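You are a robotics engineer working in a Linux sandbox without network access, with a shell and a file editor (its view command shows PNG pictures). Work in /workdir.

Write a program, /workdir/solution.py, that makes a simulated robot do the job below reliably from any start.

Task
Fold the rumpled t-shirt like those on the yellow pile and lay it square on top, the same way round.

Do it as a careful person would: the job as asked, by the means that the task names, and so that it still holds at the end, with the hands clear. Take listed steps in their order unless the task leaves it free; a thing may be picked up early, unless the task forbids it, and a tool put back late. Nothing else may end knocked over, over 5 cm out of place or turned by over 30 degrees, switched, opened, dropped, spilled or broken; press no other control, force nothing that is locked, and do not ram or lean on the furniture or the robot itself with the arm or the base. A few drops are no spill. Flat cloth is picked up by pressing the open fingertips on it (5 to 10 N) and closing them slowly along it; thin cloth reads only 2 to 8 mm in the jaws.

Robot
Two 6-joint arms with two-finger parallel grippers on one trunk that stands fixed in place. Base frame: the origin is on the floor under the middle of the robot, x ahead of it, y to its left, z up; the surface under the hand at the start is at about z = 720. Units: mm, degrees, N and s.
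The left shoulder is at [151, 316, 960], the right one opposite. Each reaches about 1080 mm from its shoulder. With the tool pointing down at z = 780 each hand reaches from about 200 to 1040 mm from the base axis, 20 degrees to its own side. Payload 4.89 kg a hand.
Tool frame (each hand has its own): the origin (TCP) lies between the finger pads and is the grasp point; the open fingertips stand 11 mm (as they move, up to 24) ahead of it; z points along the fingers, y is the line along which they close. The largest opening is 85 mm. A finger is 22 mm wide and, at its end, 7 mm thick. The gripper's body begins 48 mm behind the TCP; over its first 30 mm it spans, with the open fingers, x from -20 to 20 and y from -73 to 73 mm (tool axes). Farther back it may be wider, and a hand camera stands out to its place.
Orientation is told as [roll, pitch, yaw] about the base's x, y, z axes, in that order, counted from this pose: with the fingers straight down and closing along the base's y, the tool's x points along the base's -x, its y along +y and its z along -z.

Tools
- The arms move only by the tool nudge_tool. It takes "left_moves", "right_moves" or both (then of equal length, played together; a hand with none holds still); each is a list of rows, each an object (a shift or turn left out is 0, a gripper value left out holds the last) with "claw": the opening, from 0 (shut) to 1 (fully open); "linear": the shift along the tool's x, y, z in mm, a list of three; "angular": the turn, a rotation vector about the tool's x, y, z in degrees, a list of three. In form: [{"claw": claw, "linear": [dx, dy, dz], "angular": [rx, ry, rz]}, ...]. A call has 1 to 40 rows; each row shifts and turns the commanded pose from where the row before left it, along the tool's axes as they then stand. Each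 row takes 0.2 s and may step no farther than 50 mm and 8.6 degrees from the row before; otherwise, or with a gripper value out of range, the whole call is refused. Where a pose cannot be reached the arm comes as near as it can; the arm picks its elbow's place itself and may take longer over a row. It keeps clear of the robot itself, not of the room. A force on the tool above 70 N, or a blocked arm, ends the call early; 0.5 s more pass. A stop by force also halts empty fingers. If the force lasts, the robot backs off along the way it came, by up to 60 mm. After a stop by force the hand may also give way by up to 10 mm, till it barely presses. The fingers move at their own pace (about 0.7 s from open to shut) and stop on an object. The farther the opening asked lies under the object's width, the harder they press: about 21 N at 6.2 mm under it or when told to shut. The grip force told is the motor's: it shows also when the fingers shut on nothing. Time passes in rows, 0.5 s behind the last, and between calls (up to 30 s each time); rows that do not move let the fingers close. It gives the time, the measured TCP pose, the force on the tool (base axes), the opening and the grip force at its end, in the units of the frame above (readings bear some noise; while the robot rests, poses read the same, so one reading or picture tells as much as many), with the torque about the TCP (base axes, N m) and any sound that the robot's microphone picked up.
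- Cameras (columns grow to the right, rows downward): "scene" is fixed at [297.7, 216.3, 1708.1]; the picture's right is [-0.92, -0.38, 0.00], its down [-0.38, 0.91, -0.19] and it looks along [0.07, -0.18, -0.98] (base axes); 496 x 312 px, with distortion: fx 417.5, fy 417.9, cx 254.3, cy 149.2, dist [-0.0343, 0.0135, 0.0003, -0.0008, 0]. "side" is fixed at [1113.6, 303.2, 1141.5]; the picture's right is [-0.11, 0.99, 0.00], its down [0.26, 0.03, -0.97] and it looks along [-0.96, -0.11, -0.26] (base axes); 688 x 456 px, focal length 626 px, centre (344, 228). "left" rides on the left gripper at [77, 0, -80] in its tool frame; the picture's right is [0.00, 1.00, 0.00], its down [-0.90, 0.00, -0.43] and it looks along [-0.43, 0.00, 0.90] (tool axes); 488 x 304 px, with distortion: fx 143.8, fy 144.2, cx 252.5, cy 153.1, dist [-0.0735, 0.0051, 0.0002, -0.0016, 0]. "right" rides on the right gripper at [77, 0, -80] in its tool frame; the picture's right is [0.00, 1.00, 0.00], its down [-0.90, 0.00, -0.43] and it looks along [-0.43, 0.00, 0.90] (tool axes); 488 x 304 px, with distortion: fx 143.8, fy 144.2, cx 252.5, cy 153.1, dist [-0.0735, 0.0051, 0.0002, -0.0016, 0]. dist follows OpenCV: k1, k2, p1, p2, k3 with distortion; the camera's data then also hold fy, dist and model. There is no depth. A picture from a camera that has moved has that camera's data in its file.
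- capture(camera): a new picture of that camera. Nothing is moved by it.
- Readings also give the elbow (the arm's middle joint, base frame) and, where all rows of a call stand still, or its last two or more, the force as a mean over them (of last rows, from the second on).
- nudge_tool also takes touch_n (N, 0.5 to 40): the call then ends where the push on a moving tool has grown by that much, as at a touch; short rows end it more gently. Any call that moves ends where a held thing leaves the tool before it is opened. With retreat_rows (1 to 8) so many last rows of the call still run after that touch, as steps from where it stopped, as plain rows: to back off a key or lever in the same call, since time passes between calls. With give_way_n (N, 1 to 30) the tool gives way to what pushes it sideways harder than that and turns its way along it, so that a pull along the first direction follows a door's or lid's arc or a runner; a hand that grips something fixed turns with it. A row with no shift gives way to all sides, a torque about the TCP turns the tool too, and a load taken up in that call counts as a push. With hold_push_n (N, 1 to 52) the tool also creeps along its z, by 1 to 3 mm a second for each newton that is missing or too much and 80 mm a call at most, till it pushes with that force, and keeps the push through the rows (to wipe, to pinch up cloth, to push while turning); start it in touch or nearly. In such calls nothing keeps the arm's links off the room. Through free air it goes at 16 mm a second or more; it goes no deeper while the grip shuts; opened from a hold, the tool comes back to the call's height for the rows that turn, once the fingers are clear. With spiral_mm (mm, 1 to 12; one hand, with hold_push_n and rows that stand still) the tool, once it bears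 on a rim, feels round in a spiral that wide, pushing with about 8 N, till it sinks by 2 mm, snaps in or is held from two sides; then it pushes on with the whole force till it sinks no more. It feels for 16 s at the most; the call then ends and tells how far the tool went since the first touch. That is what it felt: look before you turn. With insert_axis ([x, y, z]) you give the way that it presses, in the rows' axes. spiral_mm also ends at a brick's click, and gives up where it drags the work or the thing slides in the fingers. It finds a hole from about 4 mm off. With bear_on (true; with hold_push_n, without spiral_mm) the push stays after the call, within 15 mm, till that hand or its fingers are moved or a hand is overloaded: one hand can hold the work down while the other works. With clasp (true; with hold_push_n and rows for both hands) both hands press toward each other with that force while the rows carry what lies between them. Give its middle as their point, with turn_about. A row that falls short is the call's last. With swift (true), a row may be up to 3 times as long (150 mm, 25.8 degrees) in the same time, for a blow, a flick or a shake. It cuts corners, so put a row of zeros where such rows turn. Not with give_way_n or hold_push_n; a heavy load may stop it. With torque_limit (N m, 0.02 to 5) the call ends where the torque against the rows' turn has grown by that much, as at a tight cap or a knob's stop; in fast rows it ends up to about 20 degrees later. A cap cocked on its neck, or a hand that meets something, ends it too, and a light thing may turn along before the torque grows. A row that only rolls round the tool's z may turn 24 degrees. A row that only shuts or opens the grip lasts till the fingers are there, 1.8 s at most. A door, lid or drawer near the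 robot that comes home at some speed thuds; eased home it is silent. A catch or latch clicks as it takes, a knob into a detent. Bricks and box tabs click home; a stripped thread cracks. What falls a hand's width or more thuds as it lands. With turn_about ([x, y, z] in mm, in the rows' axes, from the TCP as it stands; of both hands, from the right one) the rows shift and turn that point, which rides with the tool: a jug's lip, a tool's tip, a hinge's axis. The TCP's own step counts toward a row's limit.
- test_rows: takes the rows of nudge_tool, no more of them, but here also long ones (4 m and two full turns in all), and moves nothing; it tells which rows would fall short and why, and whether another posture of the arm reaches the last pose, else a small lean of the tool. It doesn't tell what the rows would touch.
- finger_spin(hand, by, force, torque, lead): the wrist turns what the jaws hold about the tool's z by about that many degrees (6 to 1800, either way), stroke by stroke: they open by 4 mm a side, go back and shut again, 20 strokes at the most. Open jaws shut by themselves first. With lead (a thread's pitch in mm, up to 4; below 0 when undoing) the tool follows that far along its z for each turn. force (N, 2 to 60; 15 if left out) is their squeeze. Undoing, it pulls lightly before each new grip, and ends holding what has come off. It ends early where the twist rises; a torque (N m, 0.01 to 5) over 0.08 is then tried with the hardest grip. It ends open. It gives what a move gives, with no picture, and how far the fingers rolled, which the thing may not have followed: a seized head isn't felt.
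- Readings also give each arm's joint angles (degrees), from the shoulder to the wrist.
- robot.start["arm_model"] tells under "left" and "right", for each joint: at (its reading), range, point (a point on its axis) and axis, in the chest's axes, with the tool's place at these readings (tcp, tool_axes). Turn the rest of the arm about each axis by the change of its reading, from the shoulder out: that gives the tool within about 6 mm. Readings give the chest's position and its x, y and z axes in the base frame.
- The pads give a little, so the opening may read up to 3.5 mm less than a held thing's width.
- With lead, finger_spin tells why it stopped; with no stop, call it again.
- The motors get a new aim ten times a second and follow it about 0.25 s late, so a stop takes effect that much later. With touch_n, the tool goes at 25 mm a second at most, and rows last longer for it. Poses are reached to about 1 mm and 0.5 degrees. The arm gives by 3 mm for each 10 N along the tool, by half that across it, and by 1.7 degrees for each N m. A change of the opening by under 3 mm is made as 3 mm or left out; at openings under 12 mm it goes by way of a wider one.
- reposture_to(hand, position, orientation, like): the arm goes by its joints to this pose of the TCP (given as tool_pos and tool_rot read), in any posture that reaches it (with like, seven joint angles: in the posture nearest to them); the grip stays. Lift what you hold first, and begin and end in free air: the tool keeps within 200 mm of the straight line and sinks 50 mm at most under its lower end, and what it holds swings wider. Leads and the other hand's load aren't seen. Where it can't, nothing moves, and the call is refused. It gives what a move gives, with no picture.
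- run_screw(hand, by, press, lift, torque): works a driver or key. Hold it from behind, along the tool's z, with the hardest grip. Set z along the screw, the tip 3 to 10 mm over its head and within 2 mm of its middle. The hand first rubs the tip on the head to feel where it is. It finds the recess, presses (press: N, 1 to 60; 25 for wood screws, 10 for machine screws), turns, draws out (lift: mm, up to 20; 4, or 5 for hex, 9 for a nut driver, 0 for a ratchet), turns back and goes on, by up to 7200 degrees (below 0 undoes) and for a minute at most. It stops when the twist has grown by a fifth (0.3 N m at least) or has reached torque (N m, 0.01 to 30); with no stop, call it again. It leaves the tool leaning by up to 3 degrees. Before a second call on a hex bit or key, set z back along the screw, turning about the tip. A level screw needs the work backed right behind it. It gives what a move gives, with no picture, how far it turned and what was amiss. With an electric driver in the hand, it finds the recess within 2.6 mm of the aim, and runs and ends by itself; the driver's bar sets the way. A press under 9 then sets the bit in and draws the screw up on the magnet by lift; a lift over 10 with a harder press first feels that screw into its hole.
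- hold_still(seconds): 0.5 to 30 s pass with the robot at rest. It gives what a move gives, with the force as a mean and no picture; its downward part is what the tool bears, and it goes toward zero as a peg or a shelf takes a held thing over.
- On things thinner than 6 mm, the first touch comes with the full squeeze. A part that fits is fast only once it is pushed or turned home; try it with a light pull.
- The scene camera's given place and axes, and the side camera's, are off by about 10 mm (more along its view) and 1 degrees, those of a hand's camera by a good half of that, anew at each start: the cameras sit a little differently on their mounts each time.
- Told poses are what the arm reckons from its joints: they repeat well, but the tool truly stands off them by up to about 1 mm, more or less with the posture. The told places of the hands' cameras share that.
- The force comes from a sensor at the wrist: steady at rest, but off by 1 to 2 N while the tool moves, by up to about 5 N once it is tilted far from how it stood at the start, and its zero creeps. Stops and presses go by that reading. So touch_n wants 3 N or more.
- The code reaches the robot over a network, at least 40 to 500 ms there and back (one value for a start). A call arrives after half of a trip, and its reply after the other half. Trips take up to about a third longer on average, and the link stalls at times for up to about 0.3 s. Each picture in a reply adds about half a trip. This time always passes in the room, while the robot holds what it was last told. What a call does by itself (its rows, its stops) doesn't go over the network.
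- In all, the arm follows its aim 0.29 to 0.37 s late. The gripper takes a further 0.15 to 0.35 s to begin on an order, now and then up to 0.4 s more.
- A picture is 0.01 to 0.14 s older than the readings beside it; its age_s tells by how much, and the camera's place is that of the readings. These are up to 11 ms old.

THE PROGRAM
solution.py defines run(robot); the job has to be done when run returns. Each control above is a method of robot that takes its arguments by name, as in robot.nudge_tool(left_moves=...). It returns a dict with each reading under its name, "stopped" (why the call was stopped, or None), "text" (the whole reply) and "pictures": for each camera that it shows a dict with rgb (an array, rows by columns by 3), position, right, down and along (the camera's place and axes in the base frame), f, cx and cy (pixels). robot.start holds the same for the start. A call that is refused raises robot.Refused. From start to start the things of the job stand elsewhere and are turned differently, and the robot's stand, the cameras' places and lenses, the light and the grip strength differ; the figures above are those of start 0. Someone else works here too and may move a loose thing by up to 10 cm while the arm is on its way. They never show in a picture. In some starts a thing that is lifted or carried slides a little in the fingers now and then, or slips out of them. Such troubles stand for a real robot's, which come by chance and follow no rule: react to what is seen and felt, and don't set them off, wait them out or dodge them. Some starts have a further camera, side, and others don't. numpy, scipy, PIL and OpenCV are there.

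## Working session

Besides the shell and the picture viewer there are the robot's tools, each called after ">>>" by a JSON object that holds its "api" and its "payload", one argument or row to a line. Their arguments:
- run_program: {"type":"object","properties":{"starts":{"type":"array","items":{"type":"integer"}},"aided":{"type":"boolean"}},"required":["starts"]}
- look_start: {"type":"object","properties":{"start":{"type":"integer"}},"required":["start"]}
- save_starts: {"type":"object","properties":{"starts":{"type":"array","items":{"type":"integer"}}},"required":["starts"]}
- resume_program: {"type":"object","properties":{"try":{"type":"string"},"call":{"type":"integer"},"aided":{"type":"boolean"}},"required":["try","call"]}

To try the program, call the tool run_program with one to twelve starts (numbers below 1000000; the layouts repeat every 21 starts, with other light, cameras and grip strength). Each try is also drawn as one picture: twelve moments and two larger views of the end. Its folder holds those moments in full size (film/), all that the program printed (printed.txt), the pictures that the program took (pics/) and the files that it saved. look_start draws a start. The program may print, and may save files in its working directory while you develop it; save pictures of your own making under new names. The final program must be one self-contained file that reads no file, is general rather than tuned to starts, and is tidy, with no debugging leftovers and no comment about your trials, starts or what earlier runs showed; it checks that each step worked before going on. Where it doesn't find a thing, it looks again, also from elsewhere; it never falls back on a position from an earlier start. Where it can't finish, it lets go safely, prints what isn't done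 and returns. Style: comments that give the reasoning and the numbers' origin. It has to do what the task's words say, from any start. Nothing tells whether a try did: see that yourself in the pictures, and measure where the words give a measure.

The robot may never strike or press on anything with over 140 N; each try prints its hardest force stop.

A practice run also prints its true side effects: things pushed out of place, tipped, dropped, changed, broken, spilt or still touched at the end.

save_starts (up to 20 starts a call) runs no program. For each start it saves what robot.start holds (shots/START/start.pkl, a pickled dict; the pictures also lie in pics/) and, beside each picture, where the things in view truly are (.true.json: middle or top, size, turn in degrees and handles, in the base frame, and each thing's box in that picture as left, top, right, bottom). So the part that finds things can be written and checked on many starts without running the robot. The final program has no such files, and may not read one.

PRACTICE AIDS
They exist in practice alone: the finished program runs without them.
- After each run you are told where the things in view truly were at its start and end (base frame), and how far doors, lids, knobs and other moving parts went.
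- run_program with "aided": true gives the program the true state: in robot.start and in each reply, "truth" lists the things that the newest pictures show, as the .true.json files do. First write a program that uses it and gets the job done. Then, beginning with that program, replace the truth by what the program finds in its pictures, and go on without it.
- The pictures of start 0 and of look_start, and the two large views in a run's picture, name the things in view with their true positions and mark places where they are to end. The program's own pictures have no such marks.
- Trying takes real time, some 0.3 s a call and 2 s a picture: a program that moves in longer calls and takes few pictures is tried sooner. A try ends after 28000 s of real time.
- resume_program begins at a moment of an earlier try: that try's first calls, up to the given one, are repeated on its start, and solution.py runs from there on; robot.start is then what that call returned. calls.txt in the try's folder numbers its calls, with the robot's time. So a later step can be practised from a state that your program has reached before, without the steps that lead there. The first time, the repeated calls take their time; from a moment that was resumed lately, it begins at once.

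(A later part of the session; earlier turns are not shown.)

>>> {"api": "run_program", "payload": {
  "starts": [74,75,78,79,80,81,83,63,66,69,73,76],
  "aided": true
}}

```text
start 74: the program ran to its end; ended at 310 s after 121 calls; force stops 0; side effects: none; picture: runs/009_start74/film.png
truly, at the start (base frame, mm): tour t-shirt middle [399.0, 270.0, 757.0], its own corners (two of the hem, then the upper outer ends) [[392.0, 186.0, 722.0], [372.0, 276.0, 722.0], [500.0, 289.0, 721.0], [325.0, 210.0, 721.0]], the middle of its top edge [465.0, 360.0, 727.0], 17% lying open
truly, at the end (base frame, mm): tour t-shirt middle [476.0, -323.0, 794.0], its own corners (two of the hem, then the upper outer ends) [[586.0, -221.0, 793.0], [584.0, -367.0, 788.0], [528.0, -291.0, 796.0], [513.0, -349.0, 789.0]], the middle of its top edge [604.0, -344.0, 783.0], 30% lying open; folded tour t-shirt middle [485.0, -319.0, 772.0], turned -88.0 degrees; folded tour t-shirt middle [486.0, -316.0, 751.0], turned -87.0 degrees; folded tour t-shirt middle [490.0, -323.0, 730.0], turned -90.0 degrees
11 {'shoulders': 20, 'hem': 20, 'wipe': 15}
Not done: the shirt does not lie square on the pile
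[34.0, 0.93, 0.72, 9.52, -21.64, -2.0, 16.31]

start 75: the program ran to its end; ended at 410 s after 140 calls; force stops 0; side effects: none; picture: runs/009_start75/film.png
truly, at the start (base frame, mm): tour t-shirt middle [394.0, 192.0, 757.0], its own corners (two of the hem, then the upper outer ends) [[373.0, 109.0, 722.0], [368.0, 202.0, 722.0], [497.0, 193.0, 721.0], [312.0, 145.0, 721.0]], the middle of its top edge [474.0, 268.0, 727.0], 17% lying open; folded tour t-shirt middle [441.0, -314.0, 772.0], turned -93.0 degrees; folded tour t-shirt middle [438.0, -316.0, 751.0], turned -92.0 degrees; folded tour t-shirt middle [444.0, -323.0, 730.0], turned -95.0 degrees
truly, at the end (base frame, mm): tour t-shirt middle [527.0, 38.0, 724.0], its own corners (two of the hem, then the upper outer ends) [[823.0, 118.0, 727.0], [703.0, -195.0, 729.0], [363.0, -77.0, 727.0], [496.0, 325.0, 725.0]], the middle of its top edge [318.0, 110.0, 722.0], 96% lying open; folded tour t-shirt middle [441.0, -314.0, 772.0], turned -93.0 degrees; folded tour t-shirt middle [438.0, -316.0, 751.0], turned -92.0 degrees; folded tour t-shirt middle [444.0, -323.0, 730.0], turned -95.0 degrees
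12 {'shoulders': 14, 'hem': 28, 'wipe': 15}
Not done: the shirt is not spread out

start 78: the program ran to its end; ended at 409 s after 128 calls; force stops 0; side effects: none; picture: runs/009_start78/film.png
truly, at the start (base frame, mm): tour t-shirt middle [423.0, 231.0, 757.0], its own corners (two of the hem, then the upper outer ends) [[418.0, 146.0, 722.0], [396.0, 237.0, 722.0], [524.0, 252.0, 721.0], [352.0, 170.0, 721.0]], the middle of its top edge [488.0, 322.0, 727.0], 17% lying open; folded tour t-shirt middle [476.0, -323.0, 772.0], turned -107.0 degrees; folded tour t-shirt middle [473.0, -328.0, 751.0], turned -106.0 degrees
truly, at the end (base frame, mm): tour t-shirt middle [529.0, 46.0, 723.0], its own corners (two of the hem, then the upper outer ends) [[825.0, 135.0, 733.0], [708.0, -185.0, 735.0], [332.0, -168.0, 726.0], [488.0, 335.0, 726.0]], the middle of its top edge [321.0, 107.0, 722.0], 97% lying open; folded tour t-shirt middle [476.0, -323.0, 772.0], turned -107.0 degrees; folded tour t-shirt middle [473.0, -328.0, 751.0], turned -106.0 degrees; folded tour t-shirt middle [478.0, -333.0, 730.0], turned -108.0 degrees
15 {'shoulders': 20, 'hem': 20, 'wipe': 0}
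Not done: the shirt is not spread out

start 79: the program ran to its end; ended at 354 s after 118 calls; force stops 0; side effects: none; picture: runs/009_start79/film.png
truly, at the start (base frame, mm): tour t-shirt middle [397.0, 214.0, 757.0], its own corners (two of the hem, then the upper outer ends) [[374.0, 132.0, 722.0], [372.0, 225.0, 722.0], [500.0, 213.0, 721.0], [314.0, 169.0, 721.0]], the middle of its top edge [479.0, 289.0, 727.0], 17% lying open
truly, at the end (base frame, mm): tour t-shirt middle [338.0, -433.0, 793.0], its own corners (two of the hem, then the upper outer ends) [[445.0, -341.0, 784.0], [398.0, -538.0, 777.0], [399.0, -442.0, 787.0], [428.0, -410.0, 786.0]], the middle of its top edge [466.0, -471.0, 778.0], 34% lying open; folded tour t-shirt middle [345.0, -425.0, 772.0], turned -95.0 degrees; folded tour t-shirt middle [342.0, -428.0, 751.0], turned -94.0 degrees; folded tour t-shirt middle [348.0, -436.0, 730.0], turned -96.0 degrees
16 {'shoulders': 14, 'hem': 28, 'wipe': 0}
Not done: the shirt does not lie square on the pile
[24.0, 0.95, 0.77, 14.35, -23.49, -6.0, 30.17]

start 80: the program ran to its end; ended at 352 s after 111 calls; force stops 0; side effects: none; picture: runs/009_start80/film.png
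truly, at the start (base frame, mm): tour t-shirt middle [373.0, 196.0, 757.0], its own corners (two of the hem, then the upper outer ends) [[383.0, 111.0, 722.0], [346.0, 196.0, 722.0], [469.0, 234.0, 721.0], [313.0, 123.0, 721.0]], the middle of its top edge [421.0, 296.0, 727.0], 17% lying open
truly, at the end (base frame, mm): tour t-shirt middle [370.0, -358.0, 794.0], its own corners (two of the hem, then the upper outer ends) [[483.0, -256.0, 753.0], [472.0, -427.0, 795.0], [414.0, -324.0, 792.0], [436.0, -335.0, 789.0]], the middle of its top edge [484.0, -402.0, 784.0], 31% lying open; folded tour t-shirt middle [384.0, -359.0, 772.0], turned -94.0 degrees; folded tour t-shirt middle [381.0, -361.0, 751.0], turned -93.0 degrees; folded tour t-shirt middle [387.0, -369.0, 730.0], turned -96.0 degrees
17 {'shoulders': 20, 'hem': 20, 'wipe': 15}
Not done: the shirt does not lie square on the pile
[30.0, 0.96, 0.83, 2.21, -24.23, -6.0, 23.21]

start 81: the program ran to its end; ended at 309 s after 110 calls; force stops 0; side effects: none; picture: runs/009_start81/film.png
truly, at the start (base frame, mm): tour t-shirt middle [421.0, 211.0, 757.0], its own corners (two of the hem, then the upper outer ends) [[387.0, 133.0, 722.0], [398.0, 225.0, 722.0], [523.0, 196.0, 721.0], [333.0, 178.0, 721.0]], the middle of its top edge [513.0, 274.0, 727.0], 17% lying open; folded tour t-shirt middle [411.0, -293.0, 772.0], turned -101.0 degrees; folded tour t-shirt middle [409.0, -301.0, 751.0], turned -100.0 degrees; folded tour t-shirt middle [414.0, -307.0, 730.0], turned -103.0 degrees
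truly, at the end (base frame, mm): tour t-shirt middle [408.0, -301.0, 793.0], its own corners (two of the hem, then the upper outer ends) [[524.0, -205.0, 756.0], [486.0, -388.0, 788.0], [466.0, -289.0, 799.0], [465.0, -266.0, 798.0]], the middle of its top edge [516.0, -376.0, 782.0], 33% lying open; folded tour t-shirt middle [410.0, -296.0, 772.0], turned -102.0 degrees; folded tour t-shirt middle [409.0, -301.0, 751.0], turned -100.0 degrees; folded tour t-shirt middle [414.0, -307.0, 730.0], turned -103.0 degrees
18 {'shoulders': 14, 'hem': 28, 'wipe': 15}
Not done: the shirt does not lie square on the pile
[24.0, 0.94, 0.73, 14.99, -43.65, -8.0, 24.5]

start 83: the program ran to its end; ended at 422 s after 145 calls; force stops 3, the hardest at 70 N; side effects: none; picture: runs/009_start83/film.png
truly, at the start (base frame, mm): tour t-shirt middle [479.0, 194.0, 757.0], its own corners (two of the hem, then the upper outer ends) [[445.0, 116.0, 722.0], [456.0, 208.0, 722.0], [581.0, 178.0, 721.0], [391.0, 161.0, 721.0]], the middle of its top edge [571.0, 256.0, 727.0], 17% lying open
truly, at the end (base frame, mm): tour t-shirt middle [631.0, 111.0, 727.0], its own corners (two of the hem, then the upper outer ends) [[465.0, -118.0, 729.0], [750.0, -158.0, 731.0], [613.0, 174.0, 736.0], [443.0, 267.0, 726.0]], the middle of its top edge [724.0, 294.0, 721.0], 67% lying open; folded tour t-shirt middle [562.0, -372.0, 772.0], turned -81.0 degrees; folded tour t-shirt middle [563.0, -367.0, 751.0], turned -80.0 degrees; folded tour t-shirt middle [570.0, -371.0, 730.0], turned -82.0 degrees
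20 {'shoulders': 20, 'hem': 20, 'wipe': 0}
Not done: the shirt is not spread out

start 63: the program ran to its end; ended at 292 s after 113 calls; force stops 0; side effects: none; picture: runs/009_start63/film.png
truly, at the start (base frame, mm): tour t-shirt middle [374.0, 290.0, 757.0], its own corners (two of the hem, then the upper outer ends) [[342.0, 212.0, 722.0], [350.0, 305.0, 722.0], [476.0, 278.0, 721.0], [286.0, 255.0, 721.0]], the middle of its top edge [464.0, 356.0, 727.0], 17% lying open
truly, at the end (base frame, mm): tour t-shirt middle [356.0, -324.0, 797.0], its own corners (two of the hem, then the upper outer ends) [[421.0, -198.0, 752.0], [460.0, -372.0, 786.0], [386.0, -319.0, 787.0], [400.0, -266.0, 791.0]], the middle of its top edge [480.0, -323.0, 784.0], 30% lying open; folded tour t-shirt middle [370.0, -327.0, 772.0], turned -76.0 degrees; folded tour t-shirt middle [370.0, -322.0, 751.0], turned -75.0 degrees; folded tour t-shirt middle [377.0, -326.0, 730.0], turned -77.0 degrees
0 {'shoulders': 14, 'hem': 28, 'wipe': 0}
Not done: the shirt does not lie square on the pile
[38.0, 0.91, 0.76, 5.48, -15.0, -4.0, 27.28]
.pinch({h: track[0] for h, track in tracks.items()}, self.bite() + extra_width)
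    ~~~~~~~~~~~~~~~~^^^^^^^^^^^^^^^^^^^^^^^^^^^^^^^^^^^^^^^^^^^^^^^^^^^^^^^^^^^^^^^^^^^^^^^^^
  File "solution.py", line 1349, in traced
    try: r=f(self,*a,**k)
           ~^^^^^^^^^^^^^
  File "solution.py", line 372, in pinch
    raise Miss(trouble or "a pinch took no cloth")
<run_path>.Miss: a pinch took no cloth

start 66: the program ran to its end; ended at 493 s after 165 calls; force stops 0; side effects: none; picture: runs/009_start66/film.png
truly, at the start (base frame, mm): tour t-shirt middle [361.0, 186.0, 757.0], its own corners (two of the hem, then the upper outer ends) [[363.0, 101.0, 722.0], [333.0, 190.0, 722.0], [459.0, 216.0, 721.0], [295.0, 119.0, 721.0]], the middle of its top edge [417.0, 282.0, 727.0], 17% lying open
truly, at the end (base frame, mm): tour t-shirt middle [576.0, -10.0, 725.0], its own corners (two of the hem, then the upper outer ends) [[733.0, 227.0, 724.0], [492.0, 235.0, 722.0], [429.0, -75.0, 721.0], [657.0, -166.0, 731.0]], the middle of its top edge [545.0, -210.0, 722.0], 79% lying open; folded tour t-shirt middle [448.0, -402.0, 772.0], turned -72.0 degrees; folded tour t-shirt middle [447.0, -400.0, 751.0], turned -71.0 degrees; folded tour t-shirt middle [455.0, -401.0, 730.0], turned -74.0 degrees
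3 {'shoulders': 20, 'hem': 20, 'wipe': 15}
Not done: the shirt is not spread out

start 69: the program ran to its end; ended at 344 s after 128 calls; force stops 0; side effects: none; picture: runs/009_start69/film.png
truly, at the start (base frame, mm): tour t-shirt middle [413.0, 205.0, 757.0], its own corners (two of the hem, then the upper outer ends) [[370.0, 131.0, 722.0], [391.0, 222.0, 722.0], [512.0, 179.0, 721.0], [321.0, 182.0, 721.0]], the middle of its top edge [510.0, 258.0, 727.0], 17% lying open; folded tour t-shirt middle [467.0, -296.0, 772.0], turned -92.0 degrees
truly, at the end (base frame, mm): tour t-shirt middle [450.0, -302.0, 795.0], its own corners (two of the hem, then the upper outer ends) [[551.0, -263.0, 797.0], [557.0, -349.0, 790.0], [467.0, -357.0, 802.0], [506.0, -286.0, 787.0]], the middle of its top edge [573.0, -318.0, 784.0], 29% lying open; folded tour t-shirt middle [467.0, -296.0, 772.0], turned -92.0 degrees; folded tour t-shirt middle [464.0, -297.0, 751.0], turned -91.0 degrees; folded tour t-shirt middle [470.0, -305.0, 730.0], turned -94.0 degrees
6 {'shoulders': 14, 'hem': 28, 'wipe': 15}
Not done: the shirt does not lie square on the pile
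[32.0, 0.93, 0.8, 1.59, -19.36, -2.0, 20.23]

start 73: the program ran to its end; ended at 480 s after 161 calls; force stops 0; side effects: none; picture: runs/009_start73/film.png
truly, at the start (base frame, mm): tour t-shirt middle [363.0, 360.0, 757.0], its own corners (two of the hem, then the upper outer ends) [[332.0, 282.0, 722.0], [339.0, 374.0, 722.0], [465.0, 349.0, 721.0], [276.0, 325.0, 721.0]], the middle of its top edge [453.0, 426.0, 727.0], 17% lying open
truly, at the end (base frame, mm): tour t-shirt middle [418.0, -289.0, 792.0], its own corners (two of the hem, then the upper outer ends) [[516.0, -186.0, 759.0], [491.0, -396.0, 760.0], [490.0, -304.0, 794.0], [489.0, -248.0, 789.0]], the middle of its top edge [537.0, -304.0, 782.0], 33% lying open; folded tour t-shirt middle [417.0, -288.0, 772.0], turned -90.0 degrees; folded tour t-shirt middle [416.0, -288.0, 751.0], turned -89.0 degrees; folded tour t-shirt middle [421.0, -295.0, 730.0], turned -92.0 degrees
10 {'shoulders': 20, 'hem': 20, 'wipe': 0}
Not done: the shirt does not lie square on the pile
[24.0, 0.94, 0.77, 11.73, -15.72, -2.0, 32.91]

start 76: the program ran to its end; ended at 301 s after 112 calls; force stops 0; side effects: none; picture: runs/009_start76/film.png
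truly, at the start (base frame, mm): tour t-shirt middle [400.0, 193.0, 757.0], its own corners (two of the hem, then the upper outer ends) [[412.0, 109.0, 722.0], [372.0, 194.0, 722.0], [495.0, 233.0, 721.0], [342.0, 119.0, 721.0]], the middle of its top edge [446.0, 295.0, 727.0], 17% lying open; folded tour t-shirt middle [501.0, -318.0, 772.0], turned -115.0 degrees; folded tour t-shirt middle [498.0, -316.0, 751.0], turned -114.0 degrees
truly, at the end (base frame, mm): tour t-shirt middle [489.0, -316.0, 792.0], its own corners (two of the hem, then the upper outer ends) [[640.0, -256.0, 756.0], [532.0, -459.0, 767.0], [556.0, -300.0, 797.0], [551.0, -317.0, 795.0]], the middle of its top edge [586.0, -400.0, 784.0], 32% lying open; folded tour t-shirt middle [501.0, -318.0, 772.0], turned -115.0 degrees; folded tour t-shirt middle [498.0, -316.0, 751.0], turned -114.0 degrees; folded tour t-shirt middle [501.0, -321.0, 730.0], turned -116.0 degrees
13 {'shoulders': 14, 'hem': 28, 'wipe': 0}
Not done: the shirt does not lie square on the pile
[22.0, 0.97, 0.8, 5.98, -26.64, -6.0, 20.0]
```

```bash
cd /workdir && ls && ls runs | tail -20 && wc -l src/*.py && cat src/a_head.py src/b_arm.py
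```

```text
build.sh
dev
lib0.py
log.txt
mock.py
mockall.sh
mont.py
pics
runs
shots
show.py
solution.py
src
src_008
start0
sumlog.py
t_cal.py
t_cls.py
t_face.py
t_pile.py
t_rope.py
t_side.py
t_splay.py
tmp
v.py
008_start14
008_start19
008_start2
008_start3
008_start5
008_start6
008_start7
008_start9
009_start63
009_start66
009_start69
009_start73
009_start74
009_start75
009_start76
009_start78
009_start79
009_start80
009_start81
009_start83
   84 src/a_head.py
  330 src/b_arm.py
  399 src/c_eye.py
  493 src/d_job.py
 1306 total
"""Fold a rumpled t-shirt like those on the pile and lay it square on top.

Lengths are in mm and angles in degrees, in the robot's base frame.
"""
import itertools
from collections import namedtuple
from contextlib import suppress

import cv2
import numpy as np
from scipy import ndimage
from scipy.optimize import least_squares
from scipy.spatial.transform import Rotation

HANDS = ("left", "right")
SIDE = {"left": 1, "right": -1}
OTHER = {"left": "right", "right": "left"}
TABLE_Z = 720.0            # given; every pinch feels for the true height itself
CLOTH_Z = TABLE_Z + 2      # the outline of two flat layers

# The shirt lying flat, as measured in top views. They serve to recognise it;
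# the folds themselves are laid out from what is measured of it and of the pile.
BODY_WIDTH = 345
BODY_LENGTH = 480
SLEEVE_SPAN = 515
DIAGONAL = 575             # from a hem corner to the opposite sleeve's tip


class Setback(Exception):
    """A step did not work; the shirt has to be put down and looked at anew."""


class Miss(Setback):
    """A pinch took no cloth; the shirt still lies as it did."""


class Lost(Setback):
    """No loose shirt lies on the table."""


# ---------------------------------------------------------------- geometry

def vec(*values):
    return np.array(values, float)


def unit(v):
    return v / np.linalg.norm(v)


def bearing(v):
    return float(np.degrees(np.arctan2(v[1], v[0])))


def toward(angle):
    return vec(np.cos(np.radians(angle)), np.sin(np.radians(angle)))


def leftward(v):
    return vec(-v[1], v[0])


def wrap(angle):
    return (angle + 180) % 360 - 180


def at_height(xy, z):
    return vec(xy[0], xy[1], z)


class Frame:
    """Axes on the table: u runs towards a shirt's collar, v to the left of u."""

    def __init__(self, origin, angle):
        self.origin, self.angle = np.array(origin, float), angle
        self.u = toward(angle)
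        self.v = leftward(self.u)

    def point(self, u, v):
        return self.origin + u * self.u + v * self.v

    def local(self, points):
        return (points - self.origin) @ np.array([self.u, self.v]).T


# ---------------------------------------------------------------- the arms

FINGER_TIP = 24            # shut fingertips stand this far ahead of the TCP
TOOL_DOWN = np.diag([-1.0, 1.0, -1.0])
SAFE_MARGIN = 28           # the robot keeps its arms up to 25 mm farther apart than Arm's radii do

# A hand's waypoint: where the fingertips are, the yaw (0: closing along y, camera
# towards the robot), the lean as a rotation vector about level axes, the opening
# (None keeps it) and the least number of rows to get there.
Way = namedtuple("Way", "tip yaw lean claw rows", defaults=((0.0, 0.0), None, 1))


def lean_to(direction, angle):
    """The lean that swings the fingertips towards a level direction."""
    return -leftward(direction) * angle


def cross(a, b):
    return vec(a[1] * b[2] - a[2] * b[1], a[2] * b[0] - a[0] * b[2], a[0] * b[1] - a[1] * b[0])


def segment_gaps(a, b):
    """Least distances between all segments of a and all of b (each n x 2 x 3)."""
    p, d1 = a[:, None, 0], (a[:, 1] - a[:, 0])[:, None]
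    q, d2 = b[None, :, 0], (b[:, 1] - b[:, 0])[None]
    r = p - q
    aa, ee, bb = (d1 * d1).sum(-1), (d2 * d2).sum(-1), (d1 * d2).sum(-1)
    cc, ff = (d1 * r).sum(-1), (d2 * r).sum(-1)
    s = np.clip((bb * ff - cc * ee) / np.maximum(aa * ee - bb * bb, 1e-6), 0, 1)
    t = np.clip((bb * s + ff) / ee, 0, 1)
    s = np.clip((bb * t - cc) / aa, 0, 1)
    return np.linalg.norm(r + s[..., None] * d1 - t[..., None] * d2, axis=-1)


class Arm:
    """Closed-form posture of one arm (elbow up), to choose grips that both arms can make."""

    # Link lengths, from the joint points in robot.start["arm_model"].
    UPPER, FORE, OFFSET, WRIST, HAND = 425.0, 392.0, 134.0, 100.0, 242.0 + FINGER_TIP
    # Radii of the links listed in links(), judged from pictures of the arms.
    RADII = vec(62, 58, 46, 44, 44, 42, 22, 26)

    def __init__(self, start, hand):
        self.side = SIDE[hand]
        self.base = vec(*start["arm_model"][hand]["point"][0]) + start["chest position"]

    def heading(self, point):
        """Direction of the arm's plane when its last wrist joint is over this point."""
        d = point[:2] - self.base[:2]
        return bearing(d) + self.side * np.degrees(np.arcsin(min(1, self.OFFSET / np.linalg.norm(d))))

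    def wrist(self, tip, axis):
        """The last wrist joint, the one before it, and the normal of the arm's plane."""
        outer = tip - self.HAND * axis
        normal = at_height(-self.side * leftward(toward(self.heading(outer))), 0)
        return outer, outer - self.WRIST * self.side * unit(cross(normal, axis)), normal

    def slack(self, tip, axis):
        """How far the arm is from being fully stretched."""
        _, inner, normal = self.wrist(tip, axis)
        return self.UPPER + self.FORE - np.linalg.norm(inner - self.OFFSET * normal - self.base)

    def room(self, tip, axis):
        """How far the wrist is from being too near the shoulder, which the robot refuses at 197 mm."""
        outer, inner, _ = self.wrist(tip, axis)
        return min(np.linalg.norm(inner - self.base) - 200, np.linalg.norm((outer - self.base)[:2]) - 170)

    def orientation(self, way):
        """The tool's axes at a waypoint; too far or too near for an upright tool, it leans."""
        axes = (Rotation.from_rotvec(at_height(way.lean, 0), degrees=True)
                * Rotation.from_euler("z", way.yaw, degrees=True)).as_matrix() @ TOOL_DOWN
        outward = way.tip[:2] - self.base[:2]
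        direction = unit(outward) * (1 if np.linalg.norm(outward) > 450 else -1)
        # A nearly straight elbow is slow, so leave more slack up in the air.
        wanted = np.interp(way.tip[2], [800, 900], [6, 22])
        leant = axes
        for angle in range(2, 72, 2):
            if self.slack(way.tip, leant[:, 2]) >= wanted and self.room(way.tip, leant[:, 2]) >= 25:
                break
            leant = Rotation.from_rotvec(at_height(lean_to(direction, angle), 0), degrees=True).as_matrix() @ axes
        return leant

    def links(self, way):
        """The links as segments, and the least margin to any limit of this arm."""
        axes = self.orientation(way)
        x, y, z = axes.T
        outer, inner, normal = self.wrist(way.tip, z)
        end = inner - self.OFFSET * normal
        chord = end - self.base
        length = np.linalg.norm(chord)
        along = (length ** 2 + self.UPPER ** 2 - self.FORE ** 2) / (2 * length)
        rise = np.sqrt(max(self.UPPER ** 2 - along ** 2, 0))
        elbow = self.base + unit(chord) * along + self.side * cross(normal, unit(chord)) * rise
        shift = self.OFFSET * normal
        tcp = way.tip - FINGER_TIP * z
        segments = np.array([
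            (self.base, self.base + shift), (self.base + shift, elbow + shift), (elbow, end),
            (end, inner), (inner, outer), (outer, tcp - 75 * z),
            (tcp - 45 * z - 45 * y, tcp - 45 * z + 45 * y), (tcp - 110 * z, tcp - 85 * z + 80 * x)])
        # The last joint ends at 175 degrees either way; the yaw tells which turn it is on.
        reference = unit(outer - inner)
        spin = np.degrees(np.arctan2(cross(-x, reference) @ z, -x @ reference))
        upright = way.yaw - self.heading(outer)
        spin = upright + wrap(spin - upright)
        return segments, min(3 * (170 - abs(spin)), 2 * self.room(way.tip, z), 10 * self.slack(way.tip, z))


def blend(a, b, t):
    return Way(a.tip + (b.tip - a.tip) * t, a.yaw + (b.yaw - a.yaw) * t,
               vec(*a.lean) + (vec(*b.lean) - a.lean) * t, b.claw)


class Hands:
    """Moves both hands along waypoints and keeps the newest readings."""

    def __init__(self, robot):
        self.robot, self.state = robot, robot.start
        self.arms = {h: Arm(robot.start, h) for h in HANDS}
        self.held = set()
        self.at = {}
        for h in HANDS:
            self.adopt(h)

    def axes(self, h):
        return Rotation.from_euler("xyz", self.state[h + "_tool_rot"], degrees=True).as_matrix() @ TOOL_DOWN

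    def tip(self, h):
        return self.state[h + "_tool_pos"] + FINGER_TIP * self.axes(h)[:, 2]

    def adopt(self, h):
        """Take the measured place and yaw as the hand's waypoint, as after a stop."""
        axes, heading = self.axes(h), self.arms[h].heading(self.tip(h))
        upright = Rotation.align_vectors([[0, 0, -1]], [axes[:, 2]])[0].apply(axes[:, 0])
        self.at[h] = Way(self.tip(h), heading + wrap(bearing(-upright) - heading))

    def margin(self, tracks, spacing=120):
        """Least margin to joint limits and between the arms; a hand with no track stays."""
        count = max(map(len, tracks.values()))
        full = {h: list(tracks.get(h, [self.at[h]])) for h in HANDS}
        for track in full.values():
            track += track[-1:] * (count - len(track))
        least = np.inf
        for i in range(count):
            legs = {h: (full[h][max(i - 1, 0)], full[h][i]) for h in HANDS}
            steps = 1 + int(max(max(np.linalg.norm(b.tip - a.tip), 2 * abs(b.yaw - a.yaw))
                                for a, b in legs.values()) / spacing)
            for step in range(1, steps + 1):
                (one, m1), (two, m2) = (self.arms[h].links(blend(*legs[h], step / steps)) for h in HANDS)
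                gaps = segment_gaps(one, two) - Arm.RADII[:, None] - Arm.RADII[None]
                least = min(least, m1, m2, gaps.min())
        return least

    def rows(self, tracks, step):
        """Cut waypoints into rows; the hands reach their waypoints together."""
        rows = {h: [] for h in tracks}
        now = {h: (self.at[h]._replace(tip=self.tip(h)), self.axes(h)) for h in tracks}
        for i in range(max(map(len, tracks.values()))):
            goals = {h: track[min(i, len(track) - 1)] for h, track in tracks.items()}
            count = 1
            for h, goal in goals.items():
                way, axes = now[h]
                turn = Rotation.from_matrix(axes.T @ self.arms[h].orientation(goal)).magnitude()
                count = max(count, goal.rows, np.ceil(np.linalg.norm(goal.tip - way.tip) / step),
                            np.ceil(max(np.degrees(turn), abs(goal.yaw - way.yaw)) / 8))
            for h, goal in goals.items():
                way, axes = now[h]
                for j in range(1, int(count) + 1):
                    aim = self.arms[h].orientation(blend(way, goal, j / count))
                    turn = Rotation.from_matrix(axes.T @ aim).as_rotvec(degrees=True)
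                    turn *= min(1, 8.5 / max(np.linalg.norm(turn), 1e-9))
                    turned = axes @ Rotation.from_rotvec(turn, degrees=True).as_matrix()
                    shift = (goal.tip - way.tip) / count - FINGER_TIP * (turned[:, 2] - axes[:, 2])
                    row = {"linear": (axes.T @ shift).tolist(), "angular": turn.tolist()}
                    if goal.claw is not None:
                        row["claw"] = float(goal.claw)
                    rows[h].append(row)
                    axes = turned
                now[h] = goal, axes
        return rows

    def send(self, rows, **options):
        """Gives what went wrong, if anything did."""
        try:
            self.state = self.robot.nudge_tool(**{h + "_moves": r for h, r in rows.items()}, **options)
        except self.robot.Refused as refusal:
            return str(refusal)
        return self.state["stopped"] or ("out of reach" if "out of reach" in self.state["text"] else None)

    def move(self, tracks, step=45, first_row=None, **options):
        """Play the tracks. Any stop but an asked-for touch, or an emptied hand, is a setback."""
        rows = {h: [first_row] * bool(first_row) + r for h, r in self.rows(tracks, step).items()}
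        total, trouble = len(next(iter(rows.values()))), None
        for first in range(0, total, 40):
            trouble = self.send({h: r[first:first + 40] for h, r in rows.items()}, **options)
            if trouble:
                break
        if trouble and not ("touch_n" in options and "as much as was asked" in trouble):
            for h in tracks:
                self.adopt(h)
            raise Setback(trouble)
        for h, track in tracks.items():
            self.at[h] = track[-1]._replace(tip=self.tip(h) if trouble else track[-1].tip, claw=None, rows=1)
        if not all(map(self.has_cloth, self.held)):
            raise Setback("the cloth has left a hand")
        return bool(trouble)

    def has_cloth(self, h):
        # One layer reads 0.8 mm, empty jaws 0.
        return self.state[h + "_opening"] > 0.5

    def shifted(self, h, xy=(0, 0), z=0, **changes):
        return self.at[h]._replace(tip=self.at[h].tip + at_height(xy, z), **changes)

    def parked(self, h):
        """High on the hand's own side, out of the other arm's way and view."""
        return Way(vec(380, 440 * SIDE[h], 1060), 0.0, claw=1.0)

    def travel(self, goals):
        """Take empty hands to their goals, by a way on which the arms clear each other."""
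        moving = list(goals)
        raised = {h: self.shifted(h, z=max(0, min(900, goals[h].tip[2]) - self.at[h].tip[2])) for h in moving}
        routes = [{h: [goals[h]] for h in moving}]
        for first in moving if len(moving) == 2 else []:
            second = OTHER[first]
            routes.append({first: [goals[first]] * 2, second: [raised[second], goals[second]]})
            routes.append({first: [raised[first], goals[first], goals[first]],
                           second: [self.parked(second), self.parked(second), goals[second]]})
        routes.append({h: [self.parked(h), goals[h]] for h in moving})
        best, best_margin = None, -np.inf
        ends = min(self.margin({h: [goals[h]] for h in moving}), self.margin({h: [raised[h]] for h in moving}))
        for route in routes:
            margin = self.margin({h: [raised[h]] + route[h] for h in moving}, spacing=60)
            if margin > best_margin:
                best, best_margin = route, margin
            if margin >= min(SAFE_MARGIN + 10, ends - 2):
                break
        rise = any(raised[h].tip[2] > self.at[h].tip[2] + 20 for h in moving)
        self.move({h: [raised[h]] * rise + best[h] for h in moving})

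    def assign(self, choices):
        """Of several sets of strokes, the best set with a hand for each stroke, and its margin.

        A stroke is a list of waypoints that begins with a pinch. Half a turn of the
        tool gives the same pinch, which keeps the cameras and the last joints clear.
        """
        best, best_score, best_margin = None, -np.inf, -np.inf
        ample = SAFE_MARGIN + 20
        for rank, strokes in enumerate(choices):
            for hands in itertools.permutations(HANDS, len(strokes)):
                options = [self.turnings(h, stroke) for h, stroke in zip(hands, strokes)]
                for picked in itertools.product(*options):
                    cost = 3 * rank + sum(c for _, c in picked)
                    if ample - cost <= best_score:
                        continue
                    tracks = {h: [self.at[h] if h in self.held else self.parked(h)] for h in HANDS}
                    tracks.update({h: track for h, (track, _) in zip(hands, picked)})
                    margin = self.margin(tracks)
                    score = min(margin, ample) - cost
                    if score > best_score:
                        best, best_score, best_margin = {h: tracks[h] for h in hands}, score, margin
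        return best, best_margin

    def turnings(self, h, stroke):
        """The stroke in each half turn that the last joint allows, with a cost for awkwardness."""
        arm, found = self.arms[h], []
        spins = np.array([way.yaw - arm.heading(way.tip) for way in stroke])
        # A pinch needs both fingertips on the cloth, so the tool should not have to lean for it.
        lean = np.degrees(np.arccos(min(1, -arm.orientation(stroke[0]._replace(lean=(0, 0)))[2, 2])))
        for offset in range(-360, 361, 180):
            if h not in self.held and abs(spins + offset).max() < 168:
                cost = 1.5 * lean + 0.03 * abs(spins[0] + offset) + 0.01 * np.linalg.norm(stroke[0].tip - arm.base)
                found.append(([way._replace(yaw=way.yaw + offset) for way in stroke], cost))
        return found

    def pinch(self, spots, width):
        """Press the part-open fingertips on the cloth at each hand's waypoint and shut them slowly."""
        claw = width / 85
        self.travel({h: way._replace(tip=way.tip + vec(0, 0, 100), claw=claw) for h, way in spots.items()})
        self.move({h: [way] for h, way in spots.items()})
        # Steps of about 7 mm; 7 N is the middle of the push that picks up flat cloth.
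        rows = [{}] * 2 + [{"claw": float(c)} for c in np.linspace(claw, 0, round(width / 7) + 1)[1:]]
        trouble = self.send({h: rows for h in spots}, hold_push_n=7)
        for h in spots:
            self.at[h] = self.at[h]._replace(tip=self.tip(h))
        if trouble or not all(map(self.has_cloth, spots)):
            self.release(spots, width=width)
            raise Miss(trouble or "a pinch took no cloth")
        self.held |= set(spots)

    def let_go(self, tracks, width=24):
        """Open, in a row of its own so that the fingers are there in time, and play the tracks."""
        self.held -= set(tracks)
        self.move(tracks, first_row={"claw": width / 85})

    def release(self, hands, onward=(0, 0), width=24, rise=70):
        """Open and rise. Going onward first, the trailing finger brushes the pinched edge flat."""
        self.let_go({h: [self.shifted(h, onward, rows=3)] * any(onward) + [self.shifted(h, onward, rise)]
                     for h in hands}, width)

    def back_off(self):
        """Lift the hands a little, each in the direction that leaves the arms most room."""
        shifts = [(0, 0)] + [50 * toward(angle) for angle in range(0, 360, 60)]
        choices = [{h: [self.shifted(h, shift, 50)] for h, shift in zip(HANDS, pair)}
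                   for pair in itertools.product(shifts, repeat=2)]
        self.move(max(choices, key=lambda tracks: min(self.margin(tracks), 2 * SAFE_MARGIN)))

    def spaced(self, span):
        """Waypoints that put the hands this far apart about their present middle."""
        gap = self.at["left"].tip - self.at["right"].tip
        shift = unit(gap) * (span - np.linalg.norm(gap)) / 2
        return {h: [self.at[h]._replace(tip=self.at[h].tip + SIDE[h] * shift)] for h in HANDS}

    def span(self):
        return np.linalg.norm(self.tip("left") - self.tip("right"))

    def tauten(self, limit):
        """Part the hands up to a limit, ease off if the cloth pulls, and give the span reached.

        3 N is the least that the wrist feels; a pinch slips at about 15 N.
        """
        pulled = self.move(self.spaced(limit), touch_n=3)
        span = self.span()
        if pulled:
            self.move(self.spaced(span - 12))
        return span

    def capture(self, camera):
        return self.robot.capture(camera=camera)["pictures"][camera]
```

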